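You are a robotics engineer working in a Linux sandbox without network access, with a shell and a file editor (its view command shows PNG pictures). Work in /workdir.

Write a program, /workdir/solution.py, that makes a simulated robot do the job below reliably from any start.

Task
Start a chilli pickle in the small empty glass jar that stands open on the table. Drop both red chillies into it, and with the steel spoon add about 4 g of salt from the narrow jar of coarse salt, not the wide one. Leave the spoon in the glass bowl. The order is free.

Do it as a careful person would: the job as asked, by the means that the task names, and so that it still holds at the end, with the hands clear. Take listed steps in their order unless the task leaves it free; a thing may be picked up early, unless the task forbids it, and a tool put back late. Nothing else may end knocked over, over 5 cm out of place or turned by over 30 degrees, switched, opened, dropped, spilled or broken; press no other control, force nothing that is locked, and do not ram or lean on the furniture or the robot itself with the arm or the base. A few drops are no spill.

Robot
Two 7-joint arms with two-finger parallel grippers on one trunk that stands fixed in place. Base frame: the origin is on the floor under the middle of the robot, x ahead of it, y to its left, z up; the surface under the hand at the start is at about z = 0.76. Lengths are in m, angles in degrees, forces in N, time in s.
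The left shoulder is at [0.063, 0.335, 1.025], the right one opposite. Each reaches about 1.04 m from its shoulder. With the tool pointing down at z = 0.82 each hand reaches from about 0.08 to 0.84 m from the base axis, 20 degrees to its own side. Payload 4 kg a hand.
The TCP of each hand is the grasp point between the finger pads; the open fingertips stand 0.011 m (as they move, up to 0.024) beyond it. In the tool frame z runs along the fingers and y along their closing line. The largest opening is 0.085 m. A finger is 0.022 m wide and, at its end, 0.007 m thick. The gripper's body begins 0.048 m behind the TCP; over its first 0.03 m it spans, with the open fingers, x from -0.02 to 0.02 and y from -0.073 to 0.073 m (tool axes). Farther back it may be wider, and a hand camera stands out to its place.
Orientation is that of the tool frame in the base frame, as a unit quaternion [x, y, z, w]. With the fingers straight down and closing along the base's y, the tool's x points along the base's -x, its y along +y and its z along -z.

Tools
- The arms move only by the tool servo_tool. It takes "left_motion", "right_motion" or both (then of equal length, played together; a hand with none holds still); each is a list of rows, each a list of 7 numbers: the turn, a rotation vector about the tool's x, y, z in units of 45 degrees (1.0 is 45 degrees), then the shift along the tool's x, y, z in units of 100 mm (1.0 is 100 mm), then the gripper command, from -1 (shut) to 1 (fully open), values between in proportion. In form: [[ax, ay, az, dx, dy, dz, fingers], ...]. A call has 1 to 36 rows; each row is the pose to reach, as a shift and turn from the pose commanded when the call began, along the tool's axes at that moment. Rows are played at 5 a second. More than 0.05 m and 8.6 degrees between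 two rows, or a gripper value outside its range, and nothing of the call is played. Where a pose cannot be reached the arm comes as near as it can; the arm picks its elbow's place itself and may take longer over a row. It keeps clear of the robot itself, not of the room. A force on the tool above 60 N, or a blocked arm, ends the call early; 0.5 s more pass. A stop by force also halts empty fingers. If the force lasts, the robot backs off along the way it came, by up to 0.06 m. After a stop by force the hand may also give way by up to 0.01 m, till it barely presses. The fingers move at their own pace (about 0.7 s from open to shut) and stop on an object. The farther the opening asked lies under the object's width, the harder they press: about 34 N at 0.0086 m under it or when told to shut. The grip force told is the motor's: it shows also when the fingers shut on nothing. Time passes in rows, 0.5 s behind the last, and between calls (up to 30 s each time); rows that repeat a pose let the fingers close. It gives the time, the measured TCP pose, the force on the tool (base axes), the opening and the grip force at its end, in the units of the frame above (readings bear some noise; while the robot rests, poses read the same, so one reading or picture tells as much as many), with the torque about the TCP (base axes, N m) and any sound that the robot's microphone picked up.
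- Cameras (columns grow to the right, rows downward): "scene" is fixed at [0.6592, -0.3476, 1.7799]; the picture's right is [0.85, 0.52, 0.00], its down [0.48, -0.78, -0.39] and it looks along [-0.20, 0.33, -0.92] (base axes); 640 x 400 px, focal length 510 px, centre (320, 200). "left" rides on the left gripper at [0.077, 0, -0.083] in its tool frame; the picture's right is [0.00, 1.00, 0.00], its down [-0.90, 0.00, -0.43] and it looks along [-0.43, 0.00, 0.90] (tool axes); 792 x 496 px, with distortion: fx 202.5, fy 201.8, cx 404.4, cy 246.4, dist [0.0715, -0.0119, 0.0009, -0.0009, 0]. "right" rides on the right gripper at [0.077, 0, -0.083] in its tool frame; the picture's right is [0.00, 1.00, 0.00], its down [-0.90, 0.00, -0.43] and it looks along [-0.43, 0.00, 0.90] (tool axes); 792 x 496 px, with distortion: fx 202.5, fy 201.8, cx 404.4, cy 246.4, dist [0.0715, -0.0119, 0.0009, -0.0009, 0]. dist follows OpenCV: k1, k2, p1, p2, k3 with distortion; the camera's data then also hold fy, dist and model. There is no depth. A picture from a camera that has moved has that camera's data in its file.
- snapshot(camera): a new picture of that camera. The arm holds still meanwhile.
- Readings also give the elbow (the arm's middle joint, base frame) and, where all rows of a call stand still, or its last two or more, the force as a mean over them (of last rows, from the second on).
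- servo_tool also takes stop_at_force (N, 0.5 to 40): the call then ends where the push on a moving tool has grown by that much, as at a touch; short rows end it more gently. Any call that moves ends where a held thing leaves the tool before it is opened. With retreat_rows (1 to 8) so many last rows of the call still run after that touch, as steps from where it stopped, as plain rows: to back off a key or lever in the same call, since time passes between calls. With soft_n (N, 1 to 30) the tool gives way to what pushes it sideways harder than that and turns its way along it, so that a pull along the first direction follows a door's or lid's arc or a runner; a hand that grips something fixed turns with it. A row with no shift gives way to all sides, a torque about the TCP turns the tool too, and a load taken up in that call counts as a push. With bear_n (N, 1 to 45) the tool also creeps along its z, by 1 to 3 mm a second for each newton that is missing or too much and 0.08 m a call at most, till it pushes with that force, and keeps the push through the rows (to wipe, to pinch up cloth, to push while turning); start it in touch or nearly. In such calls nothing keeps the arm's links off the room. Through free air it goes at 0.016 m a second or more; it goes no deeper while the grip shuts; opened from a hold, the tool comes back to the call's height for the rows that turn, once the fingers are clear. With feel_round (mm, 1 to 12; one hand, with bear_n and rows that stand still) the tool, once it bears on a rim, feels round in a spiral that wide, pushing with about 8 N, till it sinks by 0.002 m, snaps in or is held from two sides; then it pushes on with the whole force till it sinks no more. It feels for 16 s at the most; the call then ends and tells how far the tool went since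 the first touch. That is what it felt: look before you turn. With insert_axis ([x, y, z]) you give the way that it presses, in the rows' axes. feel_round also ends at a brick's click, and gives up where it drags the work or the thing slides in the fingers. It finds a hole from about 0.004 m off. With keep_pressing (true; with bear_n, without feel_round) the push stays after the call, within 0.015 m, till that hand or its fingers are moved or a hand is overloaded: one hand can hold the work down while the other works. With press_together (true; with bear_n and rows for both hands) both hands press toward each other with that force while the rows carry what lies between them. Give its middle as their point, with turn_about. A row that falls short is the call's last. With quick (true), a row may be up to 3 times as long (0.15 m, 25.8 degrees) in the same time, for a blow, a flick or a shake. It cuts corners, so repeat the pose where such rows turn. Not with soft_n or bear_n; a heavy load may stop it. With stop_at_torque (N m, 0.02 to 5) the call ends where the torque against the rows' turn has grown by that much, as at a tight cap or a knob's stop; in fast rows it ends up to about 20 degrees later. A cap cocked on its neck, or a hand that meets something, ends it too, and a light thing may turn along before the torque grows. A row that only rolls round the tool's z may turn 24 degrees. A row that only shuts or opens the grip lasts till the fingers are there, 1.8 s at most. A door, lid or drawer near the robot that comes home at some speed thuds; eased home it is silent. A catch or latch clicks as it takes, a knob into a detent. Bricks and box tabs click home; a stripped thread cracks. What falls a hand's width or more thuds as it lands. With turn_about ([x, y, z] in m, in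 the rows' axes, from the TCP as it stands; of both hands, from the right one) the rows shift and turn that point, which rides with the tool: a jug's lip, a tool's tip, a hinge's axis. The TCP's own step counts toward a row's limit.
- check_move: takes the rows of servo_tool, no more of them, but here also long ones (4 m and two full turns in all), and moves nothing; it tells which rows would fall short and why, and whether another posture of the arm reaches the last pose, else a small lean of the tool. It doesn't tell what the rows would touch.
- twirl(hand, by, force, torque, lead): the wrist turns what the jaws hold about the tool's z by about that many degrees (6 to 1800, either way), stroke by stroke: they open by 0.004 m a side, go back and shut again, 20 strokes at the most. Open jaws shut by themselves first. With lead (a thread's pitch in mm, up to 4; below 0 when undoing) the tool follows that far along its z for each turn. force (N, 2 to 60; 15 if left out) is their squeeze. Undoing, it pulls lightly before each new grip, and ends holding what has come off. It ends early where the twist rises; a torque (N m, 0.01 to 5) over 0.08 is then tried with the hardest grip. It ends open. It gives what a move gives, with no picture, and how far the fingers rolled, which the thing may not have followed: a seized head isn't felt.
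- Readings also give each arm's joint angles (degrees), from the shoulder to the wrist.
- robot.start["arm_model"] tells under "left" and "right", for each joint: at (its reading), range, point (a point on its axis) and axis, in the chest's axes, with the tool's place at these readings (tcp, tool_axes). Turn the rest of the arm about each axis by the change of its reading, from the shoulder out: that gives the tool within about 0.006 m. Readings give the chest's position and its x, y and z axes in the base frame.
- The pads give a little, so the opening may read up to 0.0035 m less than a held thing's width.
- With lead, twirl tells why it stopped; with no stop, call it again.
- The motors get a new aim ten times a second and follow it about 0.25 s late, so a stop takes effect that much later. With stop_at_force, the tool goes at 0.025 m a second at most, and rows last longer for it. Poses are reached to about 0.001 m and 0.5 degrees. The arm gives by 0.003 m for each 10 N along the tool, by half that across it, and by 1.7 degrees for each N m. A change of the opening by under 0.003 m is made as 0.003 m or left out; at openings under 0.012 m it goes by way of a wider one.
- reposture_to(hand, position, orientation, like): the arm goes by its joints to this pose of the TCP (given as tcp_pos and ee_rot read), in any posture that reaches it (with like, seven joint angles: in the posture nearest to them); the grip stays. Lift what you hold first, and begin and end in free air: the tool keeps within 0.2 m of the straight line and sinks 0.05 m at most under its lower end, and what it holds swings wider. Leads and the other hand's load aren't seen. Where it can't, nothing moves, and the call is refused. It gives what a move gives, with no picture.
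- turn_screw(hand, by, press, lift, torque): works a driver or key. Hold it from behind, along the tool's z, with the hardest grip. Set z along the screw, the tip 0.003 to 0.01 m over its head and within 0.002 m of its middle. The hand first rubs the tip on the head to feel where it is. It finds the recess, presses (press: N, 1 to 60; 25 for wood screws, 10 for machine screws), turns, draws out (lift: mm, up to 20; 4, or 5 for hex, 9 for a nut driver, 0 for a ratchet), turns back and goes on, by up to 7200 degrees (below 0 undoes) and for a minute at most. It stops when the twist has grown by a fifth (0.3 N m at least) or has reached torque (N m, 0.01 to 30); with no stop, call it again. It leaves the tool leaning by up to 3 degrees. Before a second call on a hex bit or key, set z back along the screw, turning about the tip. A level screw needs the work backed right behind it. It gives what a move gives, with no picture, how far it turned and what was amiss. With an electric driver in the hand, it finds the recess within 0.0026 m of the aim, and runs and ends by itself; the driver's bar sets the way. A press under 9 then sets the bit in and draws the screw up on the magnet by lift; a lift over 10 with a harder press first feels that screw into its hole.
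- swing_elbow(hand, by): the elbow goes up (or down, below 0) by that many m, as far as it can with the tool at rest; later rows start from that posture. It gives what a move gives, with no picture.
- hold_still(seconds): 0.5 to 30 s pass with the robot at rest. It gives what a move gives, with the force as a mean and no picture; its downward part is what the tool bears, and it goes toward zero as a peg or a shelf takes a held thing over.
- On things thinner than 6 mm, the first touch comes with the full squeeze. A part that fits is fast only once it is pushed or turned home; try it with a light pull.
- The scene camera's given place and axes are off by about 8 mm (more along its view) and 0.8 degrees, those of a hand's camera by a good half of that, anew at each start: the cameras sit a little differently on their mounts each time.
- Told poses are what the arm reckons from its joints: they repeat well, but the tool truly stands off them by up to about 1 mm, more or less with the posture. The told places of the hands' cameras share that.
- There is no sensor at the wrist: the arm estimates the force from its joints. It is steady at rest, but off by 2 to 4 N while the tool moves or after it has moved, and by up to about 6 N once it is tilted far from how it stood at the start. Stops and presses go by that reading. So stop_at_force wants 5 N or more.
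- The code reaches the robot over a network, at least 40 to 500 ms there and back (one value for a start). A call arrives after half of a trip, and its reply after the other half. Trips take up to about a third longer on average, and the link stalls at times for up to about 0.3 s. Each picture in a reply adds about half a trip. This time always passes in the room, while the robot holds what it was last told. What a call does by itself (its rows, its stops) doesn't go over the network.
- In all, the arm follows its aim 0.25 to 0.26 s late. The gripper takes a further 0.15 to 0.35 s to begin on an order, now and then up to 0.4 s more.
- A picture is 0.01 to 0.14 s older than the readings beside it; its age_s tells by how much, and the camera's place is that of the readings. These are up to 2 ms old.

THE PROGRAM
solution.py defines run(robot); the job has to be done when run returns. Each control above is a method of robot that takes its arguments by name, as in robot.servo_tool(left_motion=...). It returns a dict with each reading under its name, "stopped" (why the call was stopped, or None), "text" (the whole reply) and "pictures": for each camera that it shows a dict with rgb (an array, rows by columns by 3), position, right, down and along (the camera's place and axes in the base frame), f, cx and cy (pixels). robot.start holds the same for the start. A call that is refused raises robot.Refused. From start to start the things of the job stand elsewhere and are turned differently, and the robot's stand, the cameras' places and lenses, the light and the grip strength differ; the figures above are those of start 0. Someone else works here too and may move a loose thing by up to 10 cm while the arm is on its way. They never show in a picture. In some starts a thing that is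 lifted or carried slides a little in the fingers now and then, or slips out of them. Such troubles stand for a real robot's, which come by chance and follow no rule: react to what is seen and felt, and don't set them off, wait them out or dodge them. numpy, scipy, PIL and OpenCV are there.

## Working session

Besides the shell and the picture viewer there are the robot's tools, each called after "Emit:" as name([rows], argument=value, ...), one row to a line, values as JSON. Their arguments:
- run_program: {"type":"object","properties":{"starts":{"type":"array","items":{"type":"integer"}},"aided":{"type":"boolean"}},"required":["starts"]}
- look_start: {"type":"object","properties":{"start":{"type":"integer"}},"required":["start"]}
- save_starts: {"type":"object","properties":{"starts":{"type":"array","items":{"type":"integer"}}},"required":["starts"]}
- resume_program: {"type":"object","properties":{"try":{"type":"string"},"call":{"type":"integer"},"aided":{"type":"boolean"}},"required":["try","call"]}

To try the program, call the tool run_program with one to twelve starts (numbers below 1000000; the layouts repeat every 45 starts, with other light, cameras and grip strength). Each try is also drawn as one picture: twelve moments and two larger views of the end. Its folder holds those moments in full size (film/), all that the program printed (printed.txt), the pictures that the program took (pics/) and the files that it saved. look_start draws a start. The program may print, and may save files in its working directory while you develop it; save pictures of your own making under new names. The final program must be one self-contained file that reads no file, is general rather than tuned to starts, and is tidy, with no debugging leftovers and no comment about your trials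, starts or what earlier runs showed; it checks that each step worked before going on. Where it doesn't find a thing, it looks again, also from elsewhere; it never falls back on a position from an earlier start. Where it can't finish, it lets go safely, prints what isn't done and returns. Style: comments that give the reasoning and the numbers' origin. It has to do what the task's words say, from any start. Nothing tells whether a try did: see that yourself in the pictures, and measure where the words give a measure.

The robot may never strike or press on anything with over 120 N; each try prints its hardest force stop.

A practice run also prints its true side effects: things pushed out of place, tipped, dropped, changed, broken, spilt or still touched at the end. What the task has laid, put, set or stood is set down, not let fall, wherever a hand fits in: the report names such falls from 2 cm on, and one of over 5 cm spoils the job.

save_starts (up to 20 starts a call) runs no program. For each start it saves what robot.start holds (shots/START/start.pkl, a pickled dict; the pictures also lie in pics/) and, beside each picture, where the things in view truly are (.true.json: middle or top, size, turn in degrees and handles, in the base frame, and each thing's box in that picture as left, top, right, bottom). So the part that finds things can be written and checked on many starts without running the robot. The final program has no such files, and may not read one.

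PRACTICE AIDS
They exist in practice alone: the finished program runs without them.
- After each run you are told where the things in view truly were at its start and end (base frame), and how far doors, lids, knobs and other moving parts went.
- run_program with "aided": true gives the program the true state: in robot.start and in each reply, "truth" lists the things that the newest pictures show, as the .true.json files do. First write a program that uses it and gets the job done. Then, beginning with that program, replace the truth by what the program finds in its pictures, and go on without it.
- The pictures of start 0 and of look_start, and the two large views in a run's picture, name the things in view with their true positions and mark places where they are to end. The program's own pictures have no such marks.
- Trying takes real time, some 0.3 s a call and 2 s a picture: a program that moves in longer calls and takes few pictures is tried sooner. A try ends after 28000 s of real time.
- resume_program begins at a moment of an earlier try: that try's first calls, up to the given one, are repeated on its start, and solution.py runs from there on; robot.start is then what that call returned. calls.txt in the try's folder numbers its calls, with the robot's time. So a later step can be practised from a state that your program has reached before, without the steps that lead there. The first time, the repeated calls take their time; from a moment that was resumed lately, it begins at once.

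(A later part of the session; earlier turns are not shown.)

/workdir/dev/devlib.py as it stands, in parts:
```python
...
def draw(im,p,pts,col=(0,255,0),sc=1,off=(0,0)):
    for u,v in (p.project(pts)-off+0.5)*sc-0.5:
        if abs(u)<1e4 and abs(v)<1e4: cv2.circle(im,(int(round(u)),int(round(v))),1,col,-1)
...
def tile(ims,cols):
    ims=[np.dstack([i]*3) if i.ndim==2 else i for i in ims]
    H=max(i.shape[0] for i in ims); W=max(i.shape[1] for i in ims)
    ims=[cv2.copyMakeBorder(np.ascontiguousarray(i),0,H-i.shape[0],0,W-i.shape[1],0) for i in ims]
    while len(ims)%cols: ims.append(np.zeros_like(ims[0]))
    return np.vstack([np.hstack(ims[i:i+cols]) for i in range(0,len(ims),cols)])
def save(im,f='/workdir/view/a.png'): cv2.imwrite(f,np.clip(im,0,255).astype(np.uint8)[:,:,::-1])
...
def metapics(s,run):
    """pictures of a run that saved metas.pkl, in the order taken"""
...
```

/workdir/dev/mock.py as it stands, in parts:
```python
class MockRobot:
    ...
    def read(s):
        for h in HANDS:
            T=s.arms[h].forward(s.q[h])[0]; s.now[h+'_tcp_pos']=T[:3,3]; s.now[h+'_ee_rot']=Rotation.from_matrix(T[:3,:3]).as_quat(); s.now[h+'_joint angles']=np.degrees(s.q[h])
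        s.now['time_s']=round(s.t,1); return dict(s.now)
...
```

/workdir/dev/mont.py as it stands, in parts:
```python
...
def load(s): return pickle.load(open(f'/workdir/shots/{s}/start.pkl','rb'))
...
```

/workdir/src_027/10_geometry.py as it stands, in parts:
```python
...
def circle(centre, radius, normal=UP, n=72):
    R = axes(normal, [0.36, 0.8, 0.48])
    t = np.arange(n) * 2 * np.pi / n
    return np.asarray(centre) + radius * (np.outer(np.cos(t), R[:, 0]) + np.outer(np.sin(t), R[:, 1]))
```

```bash
cd /workdir; cat src/80_chillies.py src/90_run.py; cat dev/build.sh; cat dev/debug.py 2>/dev/null || ls dev exp
```

```text
# ---------------------------------------------------------------- the chillies

POD_BALLS = [(x, 0, 0, 0.008) for x in (-0.05, -0.035, -0.02, 0.02, 0.035, 0.05)]     # the stalk may be at either end
FINGERTIP = 0.024           # beyond the TCP, with the fingers nearly shut
# Twist, pitch and lean of a pinch: the usual ones reach 0.85 m from the shoulder, the stretched ones 0.98 m.
# Twisted by 40 degrees, a pod still lies 3 mm clear of each finger, and turns into line as they shut.
PINCHES = (list(itertools.product((0, 180), (0, 15, 28, 40), (0, -15, 15))),
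           list(itertools.product((0, 22, -22, 40, -40, 180, 158, -158, 140, -140), (40, 52, 62), (0, -15, 15))))


def pinch(pod, twist, pitch, lean):
    """The fingertips either side of a lying pod, their lowest corner 0.5 mm over the table. The tool
    stands upright with its x along the pod, or is pitched along it and leant across it to reach further."""
    R = axes(-UP, turn(UP, twist) @ pod[:3, 0]) @ turn([0, 1, 0], pitch) @ turn([1, 0, 0], lean)
    height = TABLE + 0.0005 - FINGERTIP * R[2, 2] + 0.011 * abs(R[2, 0]) + 0.012 * abs(R[2, 1])
    across = -0.008 * min(1, pitch / 20)
    along = (pod[2, 3] - height - across * R[2, 0]) / R[2, 2]
    return pose(pod[:3, 3] - R @ [across, 0, along], R)


def pinched(pod, way):
    """The pod's pose in the hand."""
    return inverse(pinch(pod, *way)) @ pod @ pose(rotation=turn(UP, way[0]))


def pinch_keys(grip):
    """From 0.11 m back the whole pod shows beyond the fingers."""
    return [back(grip, 0.11), back(grip, 0.022), grip, shifted(back(grip, 0.06), 0.07 * UP)]


class Job(Salter):
    def __init__(self, robot):
        super().__init__(robot)
        self.pods = []              # last known poses of the red chillies on the table
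        self.pods_in = 0
        self.red = 0.0              # area of red that has shown in the jar

    def look_around(self):
        self.survey()
        self.pods = find_chillies(self.pictures, Grid.around(*WORKTOP, 0.002))[:2]
        if "glass bowl" in self.places:
            self.see_spoon(self.pictures)

    def chillies_outside(self, pictures, grid):
        """A pod that is in the jar shows through the glass, so the jar is blanked out."""
        x, y, _ = self.place("empty jar")
        for picture in pictures:
            picture.cover = picture.cover + [(x, y, z, 0.046) for z in (0.78, 0.81, 0.84)]
        return find_chillies(pictures, grid)

    def search_chillies(self):
        for hand in HANDS:
            self.rise(hand)
        pictures = []
        for views, side in ((NEAR_VIEWS, 0.6), (VIEWS, 0.6), (MORE_VIEWS, 0.9)):
            pictures += self.look_from(views)
            self.pods = self.chillies_outside(pictures, Grid((0.12, -side), (1.32, side), 0.002))[:2 - self.pods_in]
            if self.pods:
                return
        raise GiveUp("no further red chilli is to be seen")

    def drop_options(self, hand, rim, in_hand):
        """The hand lies nearly level, so that the pod hangs into the mouth. Its lower end, up to 58 mm from
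        the fingers, leans back toward the hand and stays 9 mm inside the glass; the fingers keep 7 mm over it.
        Right over the jar the hand hides it, so it comes by a place beside it."""
        pitch = abs(dip_of(UP * in_hand[2, 0] + heading(0) * abs(in_hand[0, 0])))
        toward, side = azimuth_of(rim - self.arms[hand].shoulder), 1 if hand == "left" else -1
        found = []
        for more, dip in itertools.product(range(-75, 76, 15), (-5, 5, 15, 25, 33)):
            if 5 <= dip + pitch <= 46:
                ahead = max(0, 0.058 * np.sin(np.radians(dip + pitch)) - 0.022)
                height = max(0.006, 0.019 + in_hand[0, 3] - (0.0315 + ahead) * np.tan(np.radians(dip)))
                R = axes(heading(toward + more, dip), UP)
                drop = pose(rim + ahead * heading(toward + more) + height * UP - R @ in_hand[:3, 3], R)
                over = shifted(drop, 0.062 * UP)
                beside = shifted(over, 0.012 * UP - 0.05 * heading(toward + more) + side * 0.065 * heading(toward + more + 90))
                found.append((abs(more) / 30 + abs(dip + pitch - 25) / 5, [beside, over, drop, shifted(back(drop, 0.04), 0.08 * UP)]))
        return found

    def drop_cost(self, hand, in_hand):
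        options = self.drop_options(hand, self.place("empty jar"), in_hand)
        drops = options and self.rank(hand, options, 0.01, HANDS + ("empty jar",))
        return drops[0][0] if drops else 1000

    def plan_pinch(self, pod):
        """The best hand for that pod and its ways of pinching it as (penalty, way), or None."""
        self.room.open_up(pod[:3, 3], 0.14)
        for ways in PINCHES:
            options = [(abs(wrap(2 * way[0])) / 6 + way[1] / 2 + abs(way[2]), pinch_keys(pinch(pod, *way))) for way in ways]
            plans = []
            for hand in HANDS:
                ranked = not self.held[hand] and self.rank(hand, options, 0.036, HANDS)
                if ranked:
                    best, far = ways[ranked[0][1]], np.linalg.norm(pod[:3, 3] - self.arms[hand].shoulder)
                    plans.append((ranked[0][0] + 20 * far + self.drop_cost(hand, pinched(pod, best)), hand,
                                  [(penalty, way) for (penalty, _), way in zip(options, ways) if way[1] <= best[1]]))
            DEBUG('   pinch plans', [(round(p[0], 1), p[1]) for p in plans])
            if plans:
                return min(plans, key=lambda plan: plan[0])[1:]

    def pick_chilli(self, hand, ways):
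        """Takes the first of the known pods. Where that turns out to lie elsewhere, it only notes where."""
        pod = self.pods.pop(0)
        self.rise(hand)
        self.rest(OTHER[hand])
        index = self.go_best(hand, [(penalty, pinch_keys(pinch(pod, *way))) for penalty, way in ways], opening=0.036)
        TAG('pod')
        seen = self.chillies_outside([self.view(hand)], Grid.around(pod[:3, 3], 0.17, 0.001))
        seen = [p for p in seen if all(gap(p, known)[0] > 0.025 for known in self.pods)]
        DEBUG('   pod', pod[:3, 3].round(4), [p[:3, 3].round(4) for p in seen], ways[index], TRUTH('chilli'))
        if not seen:
            return
        seen = min(seen, key=lambda p: gap(p, pod)[0])
        if seen[:3, 0] @ pod[:3, 0] < 0:
            seen = seen @ pose(rotation=turn(UP, 180))
        if gap(seen, pod)[0] > 0.02 or gap(seen, pod)[1] > 20:
            return self.pods.insert(0, seen)
        _, near, grip, up = pinch_keys(pinch(seen, *ways[index][1]))
        self.go(hand, near, step=0.025)
        self.move(hand, grip, step=0.005, stop_at_force=12)
        try:
            self.grasp(hand, "chilli", (0.003, 0.015), pinched(seen, ways[index][1]), POD_BALLS)
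            self.go(hand, up, step=0.02)
        except Slipped:
            self.pods.insert(0, seen)       # it lies about where it was; the next look tells where
            raise

    def drop_chilli(self, hand):
        def options(rim):
            return self.drop_options(hand, rim, self.in_hand[hand])

        self.rise(hand)
        index, _ = self.come_to(hand, "empty jar", options, closer=2, skip=("empty jar",))
        *_, drop, away = options(self.places["empty jar"])[index][1]
        self.go(hand, drop)
        self.release(hand, 0.028)
        self.bare = ()              # under a pod no salt can be counted
        self.go(hand, away, step=0.02)
        self.fingers(hand, 0.085)
        self.pods_in += self.chilli_went_in(hand)

    def chilli_went_in(self, hand):
        """More red shows in the jar: a pod adds 200 square mm or more. One pod can hide the other, so the
        hand looks from up to three places; then it is enough that no pod lies beside the jar."""
        start, before = self.aim[hand], self.red
        for aside in (0, 0.05, -0.05):
            spot = start @ pose((0, aside, 0))
            if aside and self.can(hand, [spot]):
                self.go(hand, spot)
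            TAG('dropped')
            picture = self.still_there("empty jar", hand)
            if not picture:
                self.find_again("empty jar", hand)
                picture = self.view(hand)
            self.red = max(self.red, red_in_jar(picture, self.places["empty jar"]))
            DEBUG('   dropped', round(self.red * 1e6), TRUTH('chilli'))
            if self.red > before + 0.00012:
                return True
            for pod in self.chillies_outside([picture], Grid.around(self.places["empty jar"], 0.17, 0.001)):
                if all(gap(pod, known)[0] > 0.025 for known in self.pods):
                    self.pods.append(pod)
                    return False
        return before > 0.00012

    def lay_down(self, hand):
        """On free cloth in the middle: a pod, so that the other hand can take it, and anything else
        that could not be put where it belongs."""
        name = self.held[hand]
        self.rise(hand)
        points = self.room.grid.points(TABLE)
        free = self.room.cloth.copy()
        for x, y, radius, _ in [*self.room.glass.values(), *[(*pod[:2, 3], 0.05, 0) for pod in self.pods]]:
            free &= np.hypot(points[..., 0] - x, points[..., 1] - y) > radius
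        room = np.minimum(ndimage.distance_transform_edt(free) * self.room.grid.step, 0.1)
        spot = self.room.grid.at(peak(room - 0.1 * np.hypot(points[..., 0] - 0.5, points[..., 1]))[0], TABLE)
        rests = [spoon_at(spot + 0.08 * heading(azimuth) + 0.006 * UP, azimuth, 17) if name == "spoon" else
                 pose(spot + (POD_RADIUS + 0.001 if name == "chilli" else JAR_HEIGHT) * UP, axes(UP, heading(azimuth)))
                 for azimuth in range(0, 360, 20)]
        options = [(0, [shifted(grip, 0.13 * UP), shifted(grip, 0.02 * UP), grip, shifted(back(grip, 0.07), 0.05 * UP)])
                   for rest in rests for grip in [self.holding(hand, rest)]]
        index = self.go_best(hand, options, steady=name == "salt jar")
        _, near, down, away = options[index][1]
        self.go(hand, near, step=0.025)
        self.move(hand, down, step=0.005, stop_at_force=10)
        self.release(hand, min(self.width[hand] + 0.022, 0.085))
        if name == "chilli":
            self.pods.insert(0, rests[index])
        self.go(hand, away, step=0.025)

    def add_chillies(self):
        out_of_reach = 0
        for _ in range(20):
            hand = next((h for h in HANDS if self.held[h] == "chilli"), None)
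            if self.pods_in == 2:
                return
            if hand and self.drop_cost(hand, self.in_hand[hand]) < 1000:
                self.drop_chilli(hand)
            elif hand:
                self.lay_down(hand)
            elif not self.pods:
                self.search_chillies()
            elif plan := self.plan_pinch(self.pods[0]):
                self.pick_chilli(*plan)
            elif (out_of_reach := out_of_reach + 1) < len(self.pods) + 1:
                self.pods.append(self.pods.pop(0))
            else:
                raise GiveUp("%d out of reach" % len(self.pods))
        raise GiveUp("only %d got into the jar" % self.pods_in)

    def let_go(self):
        """Whatever has gone wrong, nothing stays in the hands and they end clear of the things."""
        self.part_hands()
        if self.held["left"] and self.station:
            self.move_jar(UPRIGHT)
            self.station = None
        for hand in HANDS:
            if self.held[hand]:
                self.lay_down(hand)
            self.rise(hand)


def run(robot):
    """The salt goes in first, while the jar's floor is bare and the grains on it can be counted. Where
    a step fails, the others are still done, and then it and those after it get a second turn."""
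    job = Job(robot)
    preparation = [("look over the table", job.look_around), ("stand the pickle jar on clean cloth", job.clear_footing)]
    steps = [("add the salt", job.add_salt),
             ("put the salt jar back", job.return_salt_jar),
             ("leave the spoon in the glass bowl", job.return_spoon),
             ("keep the pickle jar still", job.stop_creeping),
             ("drop both red chillies in", job.add_chillies),
             ("leave the salt jar in its place", lambda: job.mind("salt jar")),
             ("leave the pickle jar in its place", lambda: job.mind("empty jar"))]

    def attempt(steps):
        failed = {}
        for text, step in steps:
            try:
                job.insist(step)
            except GiveUp as reason:
                failed[text] = reason
            DEBUG('STEP', text, job.now['time_s'], failed.get(text))
        return failed

    attempt(preparation)
    failed = attempt(steps)
    failed = attempt(itertools.dropwhile(lambda step: step[0] not in failed, steps))
    for text, reason in {**failed, **attempt([("clear the hands", job.let_go)])}.items():
        print("Not done: %s (%s)." % (text, reason))
    print("In the jar: about %.1f g of salt and %d red chillies." % (job.salt, job.pods_in))
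#!/bin/bash
# build.sh [exp file] : solution.py = src/*.py + debug + experiment
cd /workdir; cat src/*.py dev/debug.py $1 > solution.py; python3 -m py_compile solution.py && wc -l solution.py

import pickle as _pickle
_last = {}
def DEBUG(*a):
    np.set_printoptions(suppress=True, linewidth=200)
    with open('log.txt', 'a') as f: print(*a, file=f)
def TRUTH(name):
    return [t['centre'] for t in _last.get('truth') or [] if t['name'] == name]
def _picture(self, camera, reply=None, _plain=Hands.picture):
    import sys
    reply = reply or self.robot.snapshot(camera=camera)
    p = _plain(self, camera, reply); _last['truth'] = reply.get('truth'); n = _last['n'] = _last.get('n', -1) + 1
    chain = []; f = sys._getframe(1)
    while f and len(chain) < 4: chain.append(f.f_code.co_name); f = f.f_back
    meta = dict(name=camera, told=p.told, mount=p.mount.copy(), opening=p.opening, tools={h: self.tool(h) for h in HANDS}, in_hand=dict(getattr(self, 'in_hand', {})),
                load=dict(self.load), places=dict(getattr(self, 'places', {})), truth=_last['truth'], chain=chain, tag=_last.pop('tag', ''), time=self.now['time_s'])
    _last.setdefault('metas', []).append(meta)
    with open('metas.pkl', 'wb') as f: _pickle.dump(_last['metas'], f)
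    DEBUG('      pic', n, camera, self.now['time_s'], meta['tag'], chain[:3])
    return p
Hands.picture = _picture
def TAG(t): _last['tag'] = t
class _Logged:
    def __init__(s, robot, hands): s.r, s.h, s.start, s.Refused = robot, hands, robot.start, robot.Refused
    def __getattr__(s, name):
        def call(**k):
            import sys
            r = getattr(s.r, name)(**k)
            if name != 'snapshot':
                hs = [h for h in HANDS if h + '_motion' in k or k.get('hand') == h] or HANDS
                chain = []; f = sys._getframe(1)
                while f and len(chain) < 6: chain.append(f.f_code.co_name); f = f.f_back
                with open('moves.txt', 'a') as f:
                    print(r['time_s'], name, [c for c in chain if c not in ('play', 'move', 'go')][:3], *[(h, len(k.get(h + '_motion', [])), r[h + '_tcp_pos'], np.round(r[h + '_joint angles']).astype(int).tolist(), r[h + '_gripper_width'], r[h + '_contact_force']) for h in hs],
                          r['stopped'], [l for l in r['text'].split('\n') if not l.startswith(('left_', 'right_', 'time_s', 'chest', 'truth'))], file=f)
            return r
        return call
def _init(self, robot, _plain=Hands.__init__): _plain(self, _Logged(robot, self))
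Hands.__init__ = _init
```

```bash
cd /workdir; ls runs | tail -12; cat runs/027_start25/printed.txt | tail -20; grep -v "      pic" runs/027_start25/log.txt | cut -c1-220 | head -120
```

```text
026_start3
026_start6
026_start7
026_start9
027_start1
027_start16
027_start18
027_start2
027_start25
027_start3
027_start7
027_start8
Trying again: the right hand was stopped (None).
Trying again: the right hand was stopped (None).
Trying again: 1 out of reach.
Trying again: 1 out of reach.
Trying again: 1 out of reach.
Trying again: 1 out of reach.
Not done: drop both red chillies in (1 out of reach).
In the jar: about 3.7 g of salt and 0 red chillies.
salt jar [0.8697 0.2569 0.8835] 0.64
glass bowl [ 0.844  -0.1613  0.8114] 0.51
empty jar [ 0.9933 -0.0139  0.878 ] 0.43
   cand [ 1.157 -0.539  0.766] len 0.063 w 0.0182 str 2.13 score 2.64
   spoon [97.2311  5.4799  0.0569  0.0008] 0.35
STEP look over the table 17.4 None
   check empty jar [ 0.9931 -0.0134  0.878 ] [-0.0002  0.0006  0.    ] 0.73 dip 56 [[0.992, -0.015, 0.819]]
   grains [[-73.0, 11.0], [-21.0, -72.0], [-13.0, 19.0], [24.0, 33.0], [30.0, -46.0], [33.0, -66.0], [41.0, -40.0], [42.0, 41.0], [43.0, 16.0]] [[0.992, -0.015, 0.819]]
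   check empty jar [ 0.9929 -0.0138  0.878 ] [-0.0002 -0.0004  0.    ] 0.51 dip 75 [[0.992, -0.015, 0.819]]
   check empty jar [ 0.9924 -0.0146  0.878 ] [-0.0005 -0.0008  0.    ] 0.59 dip 78 [[0.992, -0.015, 0.819]]
   grasp right empty jar 0.0704 24.9 [1.0, -0.7, 0.4] 49.0
   close by [ 0.993  -0.0151  0.878 ] [ 0.0006 -0.0005  0.    ] 0.64 [[0.992, -0.016, 0.819]]
   LATE right 0.0152 0.7 50.1
   LATE right 0.0133 0.5 51.1
   LATE right 0.0059 0.4 54.7
   LATE right 0.0075 0.0 57.9
MISHAP the right hand was stopped (None) 60.9 None [array([0.78, 0.25, 1.02]), array([ 0.965, -0.023,  1.004])]
   check empty jar [ 0.9981 -0.0254  0.878 ] [ 0.0049 -0.0099  0.    ] 0.7 dip 56 [[0.997, -0.027, 0.819]]
   check empty jar [ 0.9983 -0.0249  0.878 ] [0.0003 0.0005 0.    ] 0.75 dip 56 [[0.997, -0.026, 0.819]]
   grains [[-79.0, 22.0], [-36.0, 26.0], [-26.0, -61.0], [19.0, 43.0], [28.0, -55.0], [27.0, -39.0], [38.0, 53.0], [38.0, 26.0], [38.0, 28.0]] [[1.001, -0.035, 0.819]]
   check empty jar [ 0.9911 -0.027   0.878 ] [-0.0072 -0.0021  0.    ] 0.14 dip 75 [[1.003, -0.042, 0.819]]
   wider [ 1.0042 -0.041   0.878 ] 0.66
   check empty jar [ 1.004  -0.0409  0.878 ] [-0.0002  0.0001  0.    ] 0.6 dip 75 [[1.003, -0.042, 0.819]]
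   check empty jar [ 1.0057 -0.045   0.878 ] [ 0.0016 -0.0041  0.    ] 0.57 dip 78 [[1.005, -0.046, 0.819]]
   check empty jar [ 1.0057 -0.0459  0.878 ] [ 0.     -0.0009  0.    ] 0.55 dip 78 [[1.005, -0.046, 0.819]]
   close by [ 1.0073 -0.0489  0.878 ] [ 0.0016 -0.003   0.    ] 0.69 [[1.007, -0.05, 0.819]]
   grasp right empty jar 0.0716 23.7 [0.0, -1.1, 2.7] 78.2
   close by [ 1.0094 -0.051   0.878 ] [ 0.0037 -0.0051  0.    ] 0.63 [[1.009, -0.052, 0.819]]
   LATE right 0.0128 0.8 79.3
   LATE right 0.0038 0.2 82.8
   LATE right 0.011 0.7 85.9
MISHAP the right hand was stopped (None) 88.9 None [array([0.78, 0.25, 1.02]), array([ 0.981, -0.058,  1.005])]
   check empty jar [ 0.9974 -0.0393  0.878 ] [-0.0112  0.0116  0.    ] 0.15 dip 56 [[1.007, -0.031, 0.819]]
   wider [ 1.0081 -0.029   0.878 ] 0.65
   check empty jar [ 1.0082 -0.0289  0.878 ] [0.0001 0.0002 0.    ] 0.59 dip 54 [[1.007, -0.03, 0.819]]
   grains [[-46.0, 30.0], [-35.0, -57.0], [8.0, 55.0], [10.0, 49.0], [21.0, -61.0], [28.0, 56.0], [33.0, -52.0], [33.0, 34.0], [42.0, -37.0], [48.0, -54.0]] [[1.007, -0.015, 0.819]]
   BARRED right the right hand has no clear way to the place None
   BARRED right the right hand has no clear way to the place None
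MISHAP the right hand has no clear way to the place 98.6 None [array([0.52, 0.33, 1.05]), array([ 0.995, -0.03 ,  0.916])]
STEP stand the pickle jar on clean cloth 98.6 the right hand has no clear way to the place
   check glass bowl [ 0.8431 -0.1612  0.8114] [-0.001   0.0001  0.    ] 0.63 dip 46 [[0.842, -0.162, 0.787]]
   spoon [96.2468  7.2725  0.0574 -0.0003] 0.3
   grasp left spoon 0.0133 24.7 [-2.4, 2.0, 2.7] 120.4
   elbow right [ 0.029 -0.075  0.032] [ 37.  48.  10. 120. -33. -53.   1.] (np.float64(0.001557785094620055), np.float64(0.3262416223561274)) 140.0
   check glass bowl [ 0.8426 -0.1607  0.8114] [-0.0004  0.0005  0.    ] 0.55 dip 38 [[0.842, -0.162, 0.787]]
   spoon [170.7085   7.9696   0.0581   0.0002] 0.23
   grasp right spoon 0.0015 18.0 [0.2, -2.0, 1.2] 145.9
   held spoon 0.188 [ 0.0014 -0.     -0.0209  0.1844  0.06  ] 0.45 [0.0019 0.0038 0.1471]
   check salt jar [0.8705 0.2567 0.8835] [ 0.0007 -0.0002  0.    ] 0.73 dip 46 [[0.87, 0.256, 0.821]]
   check salt jar [0.8701 0.2563 0.8835] [-0.0004 -0.0004  0.    ] 0.72 dip 39 [[0.87, 0.256, 0.821]]
   grasp left salt jar 0.0747 24.5 [-0.3, 1.7, 1.3] 164.8
   held jar [ 0.067   0.0001 -0.0273 27.2456] 0.49 [0.49, 0.49, 0.49, 0.37, 0.28, 0.22, 0.25]
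   camera in jar frame [-0.045   0.0001  0.0344]
   stations [0.2 0.7 1.  1.9 2.2 3.4] [0.61 0.02 1.03] -10
   held jar [ 0.0674  0.0004 -0.0269 27.0934] 0.47 [0.47, 0.47, 0.47, 0.2, 0.2, 0.44, 0.43]
   camera in jar frame [-0.0456  0.0004  0.0341]
   BARRED right the right hand has no clear way to the place None
   BARRED right the right hand has no clear way to the place None
   held jar [ 0.0669 -0.0001 -0.0272 27.1108] 0.47 [0.47, 0.43, 0.47, 0.15, 0.22, 0.44, 0.37]
   camera in jar frame [-0.0451 -0.0001  0.0344]
   held spoon 0.058 [ 0.0021  0.0001 -0.0192  0.1193 -0.8938] 0.57 [0.0025 0.0067 0.1487]
   held spoon 0.071 [ 0.0011  0.0001 -0.0211  0.1823 -0.3864] 0.53 [0.0017 0.0052 0.1469]
   LOAD False 0.0 183.1
   held spoon 0.071 [ 0.0011 -0.0002 -0.0216  0.076  -0.5025] 0.45 [0.0014 0.0053 0.1464]
   LOAD True 2.88 188.4
   scooped 0.072 heap 0.0663
   check empty jar [ 1.0056 -0.0371  0.878 ] [-0.0026 -0.0082  0.    ] 0.08 dip 33 [[1.01, 0.046, 0.819]]
   wider [ 1.0123 -0.0543  0.878 ] 0.16
   again empty jar [ 0.7282 -0.3089  0.    ] 0.0 [[1.01, 0.046, 0.819]]
   again empty jar [1.0092 0.0465 0.    ] 0.2 [[1.01, 0.046, 0.819]]
   again empty jar [1.01   0.0467 0.    ] 0.3 [[1.01, 0.046, 0.819]]
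   SOMEONE moved empty jar [0.002 0.075 0.   ]
   check empty jar [1.0108 0.0459 0.878 ] [ 0.001  -0.0006  0.    ] 0.46 dip 33 [[1.01, 0.046, 0.819]]
   check empty jar [1.0108 0.0461 0.878 ] [-0.      0.0002  0.    ] 0.47 dip 36 [[1.01, 0.046, 0.819]]
   SALT load 2.88 spooned 2.88 total 2.88 211.4
   held jar [ 0.0669  0.0001 -0.0271 27.1196] 0.47 [0.47, 0.47, 0.45, 0.44, 0.44, 0.19, 0.13]
   camera in jar frame [-0.0451  0.0001  0.0345]
   elbow right [0.033 0.26  0.164] [-19.  48. -14.  98. -82.  77.  54.] (np.float64(0.0010767258808117531), np.float64(0.09302907336574247)) 218.8
   held spoon 0.058 [ 0.0024  0.0002 -0.0195 -0.2229 -0.7413] 0.56 [0.0017 0.0064 0.1484]
   held spoon 0.072 [ 0.0026  0.0004 -0.021  -0.3817 -0.2451] 0.52 [0.0015 0.0051 0.1469]
   LOAD False 0.0 222.6
   held spoon 0.072 [ 0.003  -0.0001 -0.0211 -0.5335 -0.3765] 0.51 [0.0014 0.005  0.1469]
   LOAD True 1.83 227.6
   scooped 0.0683 heap 0.0647
   held spoon 0.072 [ 0.0033 -0.0001 -0.021  -0.7096 -0.5422] 0.48 [0.0012 0.0054 0.1469]
   LOAD False 0.0 232.7
   shed 48.773577348450914
   held spoon 0.072 [ 0.0025  0.0001 -0.0209 -0.4218 -0.4638] 0.51 [0.0013 0.0054 0.147 ]
   LOAD True 0.55 237.7
   scooped 0.0667 heap 0.0656
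   held spoon 0.073 [ 0.0029  0.0001 -0.0214 -0.5574 -0.3235] 0.54 [0.0012 0.005  0.1466]
   LOAD True 1.36 242.7
   scooped 0.0671 heap 0.0649
   held spoon 0.073 [ 0.0024 -0.     -0.0212 -0.3817 -0.2987] 0.5 [0.0013 0.0048 0.1467]
   LOAD False 0.0 247.8
   shed 48.773577348450914
   held spoon 0.072 [ 0.0025  0.0001 -0.0211 -0.4693 -0.4277] 0.5 [0.0011 0.0053 0.1469]
   LOAD True 2.56 252.8
   scooped 0.0669 heap 0.0618
   held spoon 0.072 [ 0.002   0.0002 -0.0211 -0.3791 -0.4131] 0.49 [0.0009 0.0054 0.1468]
   LOAD False 0.76 258.0
   shed 48.773577348450914
   held spoon 0.073 [ 0.002   0.0003 -0.0211 -0.3509 -0.318 ] 0.49 [0.001  0.0053 0.1468]
   LOAD True 2.17 263.0
   scooped 0.0631 heap 0.0595
   held spoon 0.073 [ 0.0021  0.0002 -0.0213 -0.4025 -0.3259] 0.49 [0.0009 0.0052 0.1467]
   LOAD False 0.8 268.1
   shed 48.773577348450914
   elbow right [-0.011  0.049  0.02 ] [  10.   77.  -14.   53. -149.   56.   79.] (np.float64(0.0010032208452106291), np.float64(0.1625088030323107)) 276.1
   check empty jar [1.0112 0.0465 0.878 ] [0.0004 0.0004 0.    ] 0.52 dip 33 [[1.01, 0.046, 0.819]]
   check empty jar [1.0114 0.046  0.878 ] [ 0.0002 -0.0005  0.    ] 0.66 dip 36 [[1.01, 0.046, 0.819]]
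   SALT load 0.80 spooned 3.68 total 3.68 285.5
STEP add the salt 285.5 None
   held jar [ 0.0667  0.0002 -0.0271 27.2264] 0.5 [0.5, 0.47, 0.5, 0.5, 0.22, 0.26, 0.19]
   held jar [ 0.067   0.0001 -0.0271 26.862 ] 0.52 [0.52, 0.52, 0.52, 0.48, 0.28, 0.28, 0.52]
   LATE left 0.0042 0.3 300.4
   set down True None [ 0.00023384 -0.00077221  0.00206622] [-0.1, 2.3, 4.6]
   check salt jar [0.87   0.256  0.8835] [ 0.0001 -0.0002 -0.0011] 0.72 dip 46 [[0.87, 0.255, 0.821]]
   LATE left 0.0037 0.5 306.9
STEP put the salt jar back 308.0 None
```

```bash
cd /workdir; cat runs/027_start16/printed.txt | tail -20; grep -v "      pic" runs/027_start16/log.txt | cut -c1-220 | head -150
```

```text
Trying again: the right hand has no clear way to the place.
Trying again: the right hand has no clear way to the place.
Trying again: 1 out of reach.
Trying again: 1 out of reach.
Trying again: the right hand was stopped (None).
Trying again: the right hand was stopped (None).
Trying again: the right hand has no clear way to the place.
Trying again: the right hand has no clear way to the place.
Trying again: 1 out of reach.
Trying again: 1 out of reach.
Not done: add the salt (the right hand has no clear way to the place).
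Not done: drop both red chillies in (1 out of reach).
In the jar: about 0.0 g of salt and 1 red chillies.
salt jar [0.9809 0.1734 0.8835] 0.5
glass bowl [ 0.8406 -0.2617  0.8114] 0.35
empty jar [ 0.9781 -0.3227  0.878 ] 0.36
   spoon [96.0806  6.3102  0.0567  0.0012] 0.29
STEP look over the table 16.9 None
   check empty jar [ 0.9676 -0.3188  0.878 ] [-0.0104  0.0039  0.    ] 0.06 dip 64 [[0.999, -0.22, 0.819]]
   wider [ 0.9425 -0.3589  0.878 ] 0.72
   SOMEONE moved empty jar [-0.036 -0.036  0.   ]
   check empty jar [ 0.9425 -0.3591  0.878 ] [-0.     -0.0001  0.    ] 0.68 dip 70 [[0.999, -0.22, 0.819]]
   grains [] [[0.999, -0.22, 0.819]]
   check empty jar [ 0.952  -0.3705  0.878 ] [ 0.0095 -0.0114  0.    ] 0.17 dip 84 [[0.999, -0.22, 0.819]]
   wider [ 0.9522 -0.3733  0.878 ] 0.7
   check empty jar [ 0.9521 -0.3733  0.878 ] [-0.0001 -0.0001  0.    ] 0.68 dip 79 [[0.999, -0.22, 0.819]]
   check empty jar [ 0.9522 -0.3733  0.878 ] [0.0001 0.     0.    ] 0.64 dip 79 [[0.999, -0.22, 0.819]]
STEP stand the pickle jar on clean cloth 47.2 None
   BARRED right the right hand has no clear way to the place None
   BARRED right the right hand has no clear way to the place None
MISHAP the right hand has no clear way to the place 50.9 None [array([0.519, 0.33 , 1.049]), array([ 0.935, -0.359,  0.916])]
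   BARRED right the right hand has no clear way to the place None
MISHAP the right hand has no clear way to the place 50.9 None [array([0.519, 0.33 , 1.049]), array([ 0.935, -0.359,  0.916])]
   BARRED right the right hand has no clear way to the place None
MISHAP the right hand has no clear way to the place 50.9 None [array([0.519, 0.33 , 1.049]), array([ 0.935, -0.359,  0.916])]
STEP add the salt 50.9 the right hand has no clear way to the place
STEP put the salt jar back 50.9 None
STEP leave the spoon in the glass bowl 50.9 None
STEP keep the pickle jar still 50.9 None
   cand [ 0.971 -0.608  0.766] len 0.068 w 0.0162 str 2.03 score 2.25
   cand [ 1.19  -0.643  0.766] len 0.060 w 0.0158 str 2.17 score 2.54
   pinch plans []
   pinch plans []
   pinch plans []
   pinch plans [(np.float64(1053.8), 'right')]
   cand [ 0.974 -0.609  0.766] len 0.069 w 0.0098 str 2.05 score 2.54
   pod [ 0.9709 -0.608   0.7645] [array([ 0.9742, -0.6087,  0.7645])] (33.333333333333336, (-22, 52, 0)) [[0.981, -0.609, 0.763], [1.193, -0.643, 0.764]]
   grasp right chilli 0.0094 22.3 [0.4, 1.7, 1.1] 100.1
   pinch plans [(np.float64(1014.6), 'left'), (np.float64(26.9), 'right')]
   cand [0.689 0.053 0.766] len 0.072 w 0.0110 str 3.31 score 3.44
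   pod [0.687  0.0573 0.7655] [array([0.6885, 0.0533, 0.7645])] (7.5, (0, 15, 0)) [[0.688, 0.063, 0.763], [1.193, -0.643, 0.764]]
   grasp right chilli 0.0094 21.9 [-0.5, -0.5, 1.6] 124.0
   check empty jar [ 0.9437 -0.3807  0.878 ] [-0.0086 -0.0074  0.    ] 0.1 dip 53 [[0.999, -0.22, 0.819]]
   wider [ 0.9965 -0.3892  0.878 ] 0.39
   SOMEONE moved empty jar [ 0.044 -0.016  0.   ]
   check empty jar [ 1.0012 -0.3908  0.878 ] [ 0.0047 -0.0015  0.    ] 0.44 dip 46 [[0.999, -0.22, 0.819]]
   wider [ 1.0012 -0.3908  0.878 ] 0.44
   check empty jar [ 1.0124 -0.3796  0.878 ] [0.0112 0.0111 0.    ] 0.39 dip 57 [[0.999, -0.22, 0.819]]
   wider [ 1.014  -0.3807  0.878 ] 0.44
   check empty jar [ 1.0136 -0.3804  0.878 ] [ 0.0012 -0.0008  0.    ] 0.44 dip 54 [[0.999, -0.22, 0.819]]
   wider [ 1.0136 -0.3804  0.878 ] 0.44
   check empty jar [ 1.0204 -0.3686  0.878 ] [0.0067 0.0118 0.    ] 0.02 dip 61 [[0.999, -0.22, 0.819]]
   wider [ 1.0387 -0.3712  0.878 ] 0.54
   check empty jar [ 1.0386 -0.371   0.878 ] [-0.0001  0.0002  0.    ] 0.54 dip 56 [[0.999, -0.22, 0.819]]
   dropped 485 [[1.079, -0.384, 0.773], [1.193, -0.643, 0.764]]
   pinch plans []
   pinch plans []
MISHAP 1 out of reach 142.3 None [array([0.521, 0.329, 1.05 ]), array([ 0.966, -0.365,  0.986])]
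   pinch plans []
   pinch plans []
   pinch plans []
   pinch plans []
MISHAP 1 out of reach 142.3 None [array([0.521, 0.329, 1.05 ]), array([ 0.966, -0.365,  0.986])]
   pinch plans []
   pinch plans []
   pinch plans []
   pinch plans []
MISHAP 1 out of reach 142.3 None [array([0.521, 0.329, 1.05 ]), array([ 0.966, -0.365,  0.986])]
STEP drop both red chillies in 142.3 1 out of reach
   check salt jar [0.9814 0.1731 0.8835] [ 0.0005 -0.0003  0.    ] 0.7 dip 65 [[0.982, 0.174, 0.821]]
   check salt jar [0.9816 0.1732 0.8835] [0.0002 0.0001 0.    ] 0.68 dip 65 [[0.982, 0.174, 0.821]]
   check salt jar [0.9815 0.173  0.8835] [-0.0001 -0.0001  0.    ] 0.66 dip 65 [[0.982, 0.174, 0.821]]
STEP leave the salt jar in its place 152.5 None
   check empty jar [ 1.0498 -0.3754  0.878 ] [ 0.0112 -0.0044  0.    ] 0.38 dip 65 [[0.999, -0.22, 0.819]]
   wider [ 1.0559 -0.3841  0.878 ] 0.48
   check empty jar [ 1.0556 -0.3842  0.878 ] [ 0.0058 -0.0089  0.    ] 0.46 dip 63 [[0.999, -0.22, 0.819]]
   check empty jar [ 1.0559 -0.3839  0.878 ] [0.0003 0.0003 0.    ] 0.55 dip 61 [[0.999, -0.22, 0.819]]
   check empty jar [ 1.0554 -0.3844  0.878 ] [-0.0005 -0.0004  0.    ] 0.5 dip 61 [[0.999, -0.22, 0.819]]
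   check empty jar [ 1.056  -0.3842  0.878 ] [0.0006 0.0002 0.    ] 0.5 dip 61 [[0.999, -0.22, 0.819]]
   check empty jar [ 1.0606 -0.3825  0.878 ] [0.0046 0.0017 0.    ] 0.13 dip 55 [[0.999, -0.22, 0.819]]
   wider [ 1.0385 -0.385   0.878 ] 0.3
   again empty jar [ 0.776  -0.6642  0.    ] 0.0 [[0.999, -0.22, 0.819]]
   again empty jar [ 0.9699 -0.3769  0.    ] 0.19 [[0.999, -0.22, 0.819]]
   again empty jar [ 1.044  -0.3881  0.    ] 0.31 [[0.999, -0.22, 0.819]]
   check empty jar [ 1.0335 -0.3862  0.878 ] [-0.011   0.0016  0.    ] 0.28 dip 55 [[0.999, -0.22, 0.819]]
   wider [ 1.0334 -0.3862  0.878 ] 0.28
   again empty jar [ 0.7644 -0.6678  0.    ] 0.0 [[0.999, -0.22, 0.819]]
   again empty jar [ 0.9634 -0.3783  0.    ] 0.15 [[0.999, -0.22, 0.819]]
   again empty jar [ 1.042  -0.3896  0.    ] 0.26 [[0.999, -0.22, 0.819]]
   check empty jar [ 1.0323 -0.387   0.878 ] [-0.0094  0.003   0.    ] 0.3 dip 55 [[0.999, -0.22, 0.819]]
   wider [ 1.0323 -0.387   0.878 ] 0.3
   check empty jar [ 1.053  -0.3797  0.878 ] [0.0113 0.0103 0.    ] 0.13 dip 75 [[0.999, -0.22, 0.819]]
   wider [ 1.0692 -0.3878  0.878 ] 0.51
   check empty jar [ 1.0678 -0.3872  0.878 ] [-0.0014  0.0007  0.    ] 0.45 dip 69 [[0.999, -0.22, 0.819]]
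   LATE right 0.0352 0.2 191.2
   LATE right 0.0346 0.2 192.3
MISHAP the right hand was stopped (None) 193.4 None [array([0.854, 0.196, 1.037]), array([ 1.043, -0.387,  0.932])]
   check empty jar [ 1.0594 -0.3899  0.878 ] [-0.0084 -0.0027  0.    ] 0.42 dip 62 [[0.999, -0.22, 0.819]]
   wider [ 1.0594 -0.3899  0.878 ] 0.42
   check empty jar [ 1.0601 -0.3892  0.878 ] [0.0007 0.0007 0.    ] 0.51 dip 63 [[0.999, -0.22, 0.819]]
   check empty jar [ 1.0588 -0.3902  0.878 ] [-0.0013 -0.0009  0.    ] 0.45 dip 63 [[0.999, -0.22, 0.819]]
   wider [ 1.0588 -0.3902  0.878 ] 0.45
   check empty jar [ 1.0593 -0.3898  0.878 ] [0.0005 0.0004 0.    ] 0.45 dip 63 [[0.999, -0.22, 0.819]]
   check empty jar [ 1.061  -0.3854  0.878 ] [0.0016 0.0044 0.    ] 0.13 dip 55 [[0.999, -0.22, 0.819]]
   wider [ 1.0401 -0.3872  0.878 ] 0.28
   again empty jar [ 0.7793 -0.6698  0.    ] 0.0 [[0.999, -0.22, 0.819]]
   again empty jar [ 0.9709 -0.3793  0.    ] 0.22 [[0.999, -0.22, 0.819]]
   again empty jar [ 1.0452 -0.39    0.    ] 0.31 [[0.999, -0.22, 0.819]]
   check empty jar [ 1.0336 -0.3872  0.878 ] [-0.011   0.0031  0.    ] 0.31 dip 55 [[0.999, -0.22, 0.819]]
   wider [ 1.0334 -0.3872  0.878 ] 0.31
   check empty jar [ 1.0334 -0.3871  0.878 ] [-0.0001  0.      0.    ] 0.3 dip 58 [[0.999, -0.22, 0.819]]
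   wider [ 1.0334 -0.3871  0.878 ] 0.3
   check empty jar [ 1.0452 -0.3797  0.878 ] [0.0117 0.0075 0.    ] 0.06 dip 75 [[0.999, -0.22, 0.819]]
   wider [ 1.0671 -0.3862  0.878 ] 0.48
   check empty jar [ 1.0637 -0.3862  0.878 ] [-0.0034  0.      0.    ] 0.45 dip 67 [[0.999, -0.22, 0.819]]
   LATE right 0.0248 0.5 223.8
MISHAP the right hand was stopped (None) 224.9 None [array([0.854, 0.196, 1.037]), array([ 1.044, -0.386,  0.924])]
   check empty jar [ 1.0629 -0.3892  0.878 ] [-0.0008 -0.003   0.    ] 0.5 dip 65 [[0.999, -0.22, 0.819]]
   check empty jar [ 1.0633 -0.3886  0.878 ] [0.0004 0.0006 0.    ] 0.51 dip 65 [[0.999, -0.22, 0.819]]
   check empty jar [ 1.0629 -0.3888  0.878 ] [-0.0004 -0.0002  0.    ] 0.48 dip 65 [[0.999, -0.22, 0.819]]
   check empty jar [ 1.0511 -0.4004  0.878 ] [-0.0118 -0.0117  0.    ] 0.01 dip 45 [[0.999, -0.22, 0.819]]
   wider [ 1.0237 -0.3857  0.878 ] 0.32
   again empty jar [ 0.7829 -0.6688  0.    ] 0.0 [[0.999, -0.22, 0.819]]
   again empty jar [ 1.0328 -0.4123  0.    ] 0.13 [[0.999, -0.22, 0.819]]
   again empty jar [ 0.9502 -0.4286  0.    ] 0.18 [[0.999, -0.22, 0.819]]
   again empty jar [ 1.0267 -0.3506  0.    ] 0.17 [[0.999, -0.22, 0.819]]
   again empty jar [ 1.0617 -0.3908  0.    ] 0.21 [[0.999, -0.22, 0.819]]
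MISHAP the empty jar is not to be seen 248.9 None [array([0.854, 0.196, 1.037]), array([ 0.943, -0.39 ,  1.1  ])]
STEP leave the pickle jar in its place 248.9 the empty jar is not to be seen
   BARRED right the right hand has no clear way to the place None
   BARRED right the right hand has no clear way to the place None
MISHAP the right hand has no clear way to the place 253.3 None [array([0.52 , 0.33 , 1.051]), array([ 0.943, -0.389,  1.101])]
   BARRED right the right hand has no clear way to the place None
MISHAP the right hand has no clear way to the place 253.3 None [array([0.52 , 0.33 , 1.051]), array([ 0.943, -0.389,  1.101])]
   BARRED right the right hand has no clear way to the place None
MISHAP the right hand has no clear way to the place 253.3 None [array([0.52 , 0.33 , 1.051]), array([ 0.943, -0.389,  1.101])]
STEP add the salt 253.3 the right hand has no clear way to the place
STEP put the salt jar back 253.3 None
STEP leave the spoon in the glass bowl 253.3 None
   check empty jar [ 1.063  -0.3884  0.878 ] [0.0002 0.0003 0.    ] 0.44 dip 65 [[0.999, -0.22, 0.819]]
   wider [ 1.063  -0.3884  0.878 ] 0.44
   check empty jar [ 1.0633 -0.3888  0.878 ] [ 0.0003 -0.0004  0.    ] 0.53 dip 65 [[0.999, -0.22, 0.819]]
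   check empty jar [ 1.0629 -0.3889  0.878 ] [-0.0004 -0.0001  0.    ] 0.45 dip 65 [[0.999, -0.22, 0.819]]
   check empty jar [ 1.0105 -0.4413  0.878 ] [-0.0524 -0.0524  0.    ] 0.0 dip 45 [[0.999, -0.22, 0.819]]
   wider [ 1.0236 -0.386   0.878 ] 0.34
   again empty jar [ 0.7829 -0.6689  0.    ] 0.0 [[0.999, -0.22, 0.819]]
   again empty jar [ 1.025 -0.399  0.   ] 0.16 [[0.999, -0.22, 0.819]]
   again empty jar [ 1.036  -0.3722  0.    ] 0.24 [[0.999, -0.22, 0.819]]
   again empty jar [ 0.9989 -0.2214  0.    ] 0.35 [[0.999, -0.22, 0.819]]
   SOMEONE moved empty jar [-0.064  0.168  0.   ]
   check empty jar [ 0.9985 -0.2204  0.878 ] [-0.0007  0.0005  0.    ] 0.77 dip 63 [[0.999, -0.22, 0.819]]
   check empty jar [ 0.9993 -0.2204  0.878 ] [0.0008 0.     0.    ] 0.57 dip 80 [[0.999, -0.22, 0.819]]
   check empty jar [ 0.9985 -0.2206  0.878 ] [-0.0008 -0.0002  0.    ] 0.7 dip 84 [[0.999, -0.22, 0.819]]
```

```bash
cd /workdir; ls runs/027_start16 runs/027_start16/pics | head -40; cat dev/devlib.py; python3 - <<'E'
import json,glob
f=sorted(glob.glob('shots/16/pics/*scene*true.json'))
print(f)
for t in json.load(open(f[0])) if isinstance(json.load(open(f[0])),list) else json.load(open(f[0])).get('things',[]): print({k:v for k,v in t.items() if k not in('box',)})
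E
```

```text
runs/027_start16:
calls.txt
film
film.png
log.txt
metas.pkl
moves.txt
pics
printed.txt
solution.py

runs/027_start16/pics:
000_left.json
000_left.png
000_right.json
000_right.png
000_scene.json
000_scene.png
003_left.json
003_left.png
006_right.json
006_right.png
008_right.json
008_right.png
010_left.json
010_left.png
013_right.json
013_right.png
014_right.json
014_right.png
016_right.json
016_right.png
018_right.json
018_right.png
020_right.json
020_right.png
021_right.json
021_right.png
023_right.json
023_right.png
import glob,json,os,sys,time,pickle
def loadsrc(upto='99'):
    src=''.join(open(f).read() for f in sorted(glob.glob('/workdir/src/*.py')) if os.path.basename(f)[:2]<=upto)
    open('/tmp/_all.py','w').write(src)
    return compile(src,'/tmp/_all.py','exec')
exec(loadsrc()); np.set_printoptions(suppress=True,linewidth=200); DEBUG=print
def new_mounts(): return {n:np.zeros(6) for n in('left','right','scene')}
def loadpic(f,mounts,opening=0.085):
    d=json.load(open(f[:-4]+'.json')); d['rgb']=cv2.imread(f)[:,:,::-1].copy(); n=f[:-4].split('_')[-1]
    p=Picture(d,mounts[n],n,None,opening); p.tool=p.told@inverse(CAM); p.file=f; return p
def draw(im,p,pts,col=(0,255,0),sc=1,off=(0,0)):
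    for u,v in (p.project(pts)-off+0.5)*sc-0.5:
        if abs(u)<1e4 and abs(v)<1e4: cv2.circle(im,(int(round(u)),int(round(v))),1,col,-1)
def zoom(p,box,sc): 
    x0,y0,x1,y1=box; return cv2.resize(p.rgb[y0:y1,x0:x1],None,fx=sc,fy=sc,interpolation=cv2.INTER_CUBIC)
def tile(ims,cols):
    ims=[np.dstack([i]*3) if i.ndim==2 else i for i in ims]
    H=max(i.shape[0] for i in ims); W=max(i.shape[1] for i in ims)
    ims=[cv2.copyMakeBorder(np.ascontiguousarray(i),0,H-i.shape[0],0,W-i.shape[1],0) for i in ims]
    while len(ims)%cols: ims.append(np.zeros_like(ims[0]))
    return np.vstack([np.hstack(ims[i:i+cols]) for i in range(0,len(ims),cols)])
def save(im,f='/workdir/view/a.png'): cv2.imwrite(f,np.clip(im,0,255).astype(np.uint8)[:,:,::-1])
def truth(s):
    th={}
    for c in ['scene','left','right']:
        for t in json.load(open(f'/workdir/shots/{s}/pics/000_{c}.true.json'))['things']:
            th.setdefault((t['name'],tuple(t['centre'])),t)
    return list(th.values())
def tfind(s,name): return [t for t in truth(s) if t['name']==name]
def survey(s,run='009'):
    f=f'/workdir/dev/cache_{run}_{s}.pkl'; m=new_mounts()
    pics=[loadpic(x,m) for x in sorted(glob.glob(f'/workdir/runs/{run}_start{s}/pics/*.png')) if 'scene' not in x][:6]
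    if os.path.exists(f):
        for k,v in pickle.load(open(f,'rb')).items(): m[k][:]=v
    else:
        t=time.time(); n=calibrate(pics,m); print('cal',s,n,round(time.time()-t,1)); pickle.dump(m,open(f,'wb'))
    return pics
CAM=pose((0.077,0,-0.083),Rotation.from_matrix(np.column_stack([[0,1,0],[-.9026,0,-.4305],[-.4305,0,.9026]])).as_matrix())
def runpics(s,run):
    P=survey(s,run); m={p.name:p.mount for p in P}; out={}
    for f in sorted(glob.glob(f'/workdir/runs/{run}_start{s}/pics/*.png')):
        if 'scene' in f: continue
        p=loadpic(f,m); p.tool=p.told@inverse(CAM); out[os.path.basename(f)[:3] if '000' not in os.path.basename(f) else p.name]=p
    return out
def metapics(s,run):
    """pictures of a run that saved metas.pkl, in the order taken"""
    d=f'/workdir/runs/{run}_start{s}'; M=pickle.load(open(d+'/metas.pkl','rb'))
    files=[f for f in sorted(glob.glob(d+'/pics/*.png')) if 'scene' not in f]; out=[]
    for k,m in enumerate(M):
        cand=[f for f in files if f.endswith(m['name']+'.png')]
        f=min(cand,key=lambda f:np.linalg.norm(np.array(json.load(open(f[:-4]+'.json'))['position'])-m['told'][:3,3])>1e-6); files.remove(f)
        p=loadpic(f,{m['name']:(m['mount'] if k>5 else [x for x in M if x['name']==m['name']][-1]['mount']).copy()},m['opening']); p.tool=m['tools'][m['name']]; p.m=m; p.tag=m['tag']; p.k=k; p.s=s; out.append(p)
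    return out
['shots/16/pics/000_scene.true.json']
{'name': 'chilli', 'centre': [0.981, -0.609, 0.763], 'size': [0.02, 0.094, 0.01], 'yaw': 102.0, 'tilt': 41, 'foot_top_z': [0.749, 0.778]}
{'name': 'empty jar', 'centre': [0.999, -0.22, 0.819], 'size': [0.08, 0.08, 0.118], 'yaw': 1.0, 'tilt': 0, 'foot_top_z': [0.76, 0.878]}
{'name': 'chilli', 'centre': [1.193, -0.643, 0.764], 'size': [0.02, 0.094, 0.01], 'yaw': 99.0, 'tilt': 15, 'foot_top_z': [0.753, 0.774]}
{'name': 'spoon', 'centre': [0.84, -0.217, 0.8], 'size': [0.168, 0.037, 0.014], 'yaw': 103.0, 'tilt': 25, 'foot_top_z': [0.757, 0.843]}
{'name': 'salt jar', 'centre': [0.982, 0.174, 0.821], 'size': [0.076, 0.076, 0.123], 'yaw': 164.0, 'tilt': 0, 'foot_top_z': [0.76, 0.883]}
{'name': 'glass bowl', 'centre': [0.842, -0.262, 0.787], 'size': [0.129, 0.127, 0.053], 'yaw': 0.0, 'tilt': 0, 'foot_top_z': [0.76, 0.813]}
{'name': 'steel bowl', 'centre': [0.555, -0.07, 0.815], 'size': [0.116, 0.113, 0.11], 'yaw': 0.0, 'tilt': 0, 'foot_top_z': [0.76, 0.87]}
{'name': 'clay cup', 'centre': [0.545, -0.175, 0.78], 'size': [0.076, 0.074, 0.041], 'yaw': 0.0, 'tilt': 0, 'foot_top_z': [0.76, 0.801]}
```

```bash
cd /workdir; cat > /tmp/a.py <<'E'
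exec(open('/workdir/dev/devlib.py').read())
P=metapics(16,'027')
ims=[]
for p in P[3:9]:
    im=p.rgb.copy()
    draw(im,p,circle((0.999,-0.22,0.878),0.0344,n=16),(0,255,0))
    draw(im,p,circle((0.978,-0.3227,0.878),0.0344,n=16),(0,0,255))
    ims.append(im)
save(tile(ims,2))
E
python3 /tmp/a.py; ls shots/16/pics
```

```text
000_left.json
000_left.png
000_left.true.json
000_right.json
000_right.png
000_right.true.json
000_scene.json
000_scene.png
000_scene.true.json
```

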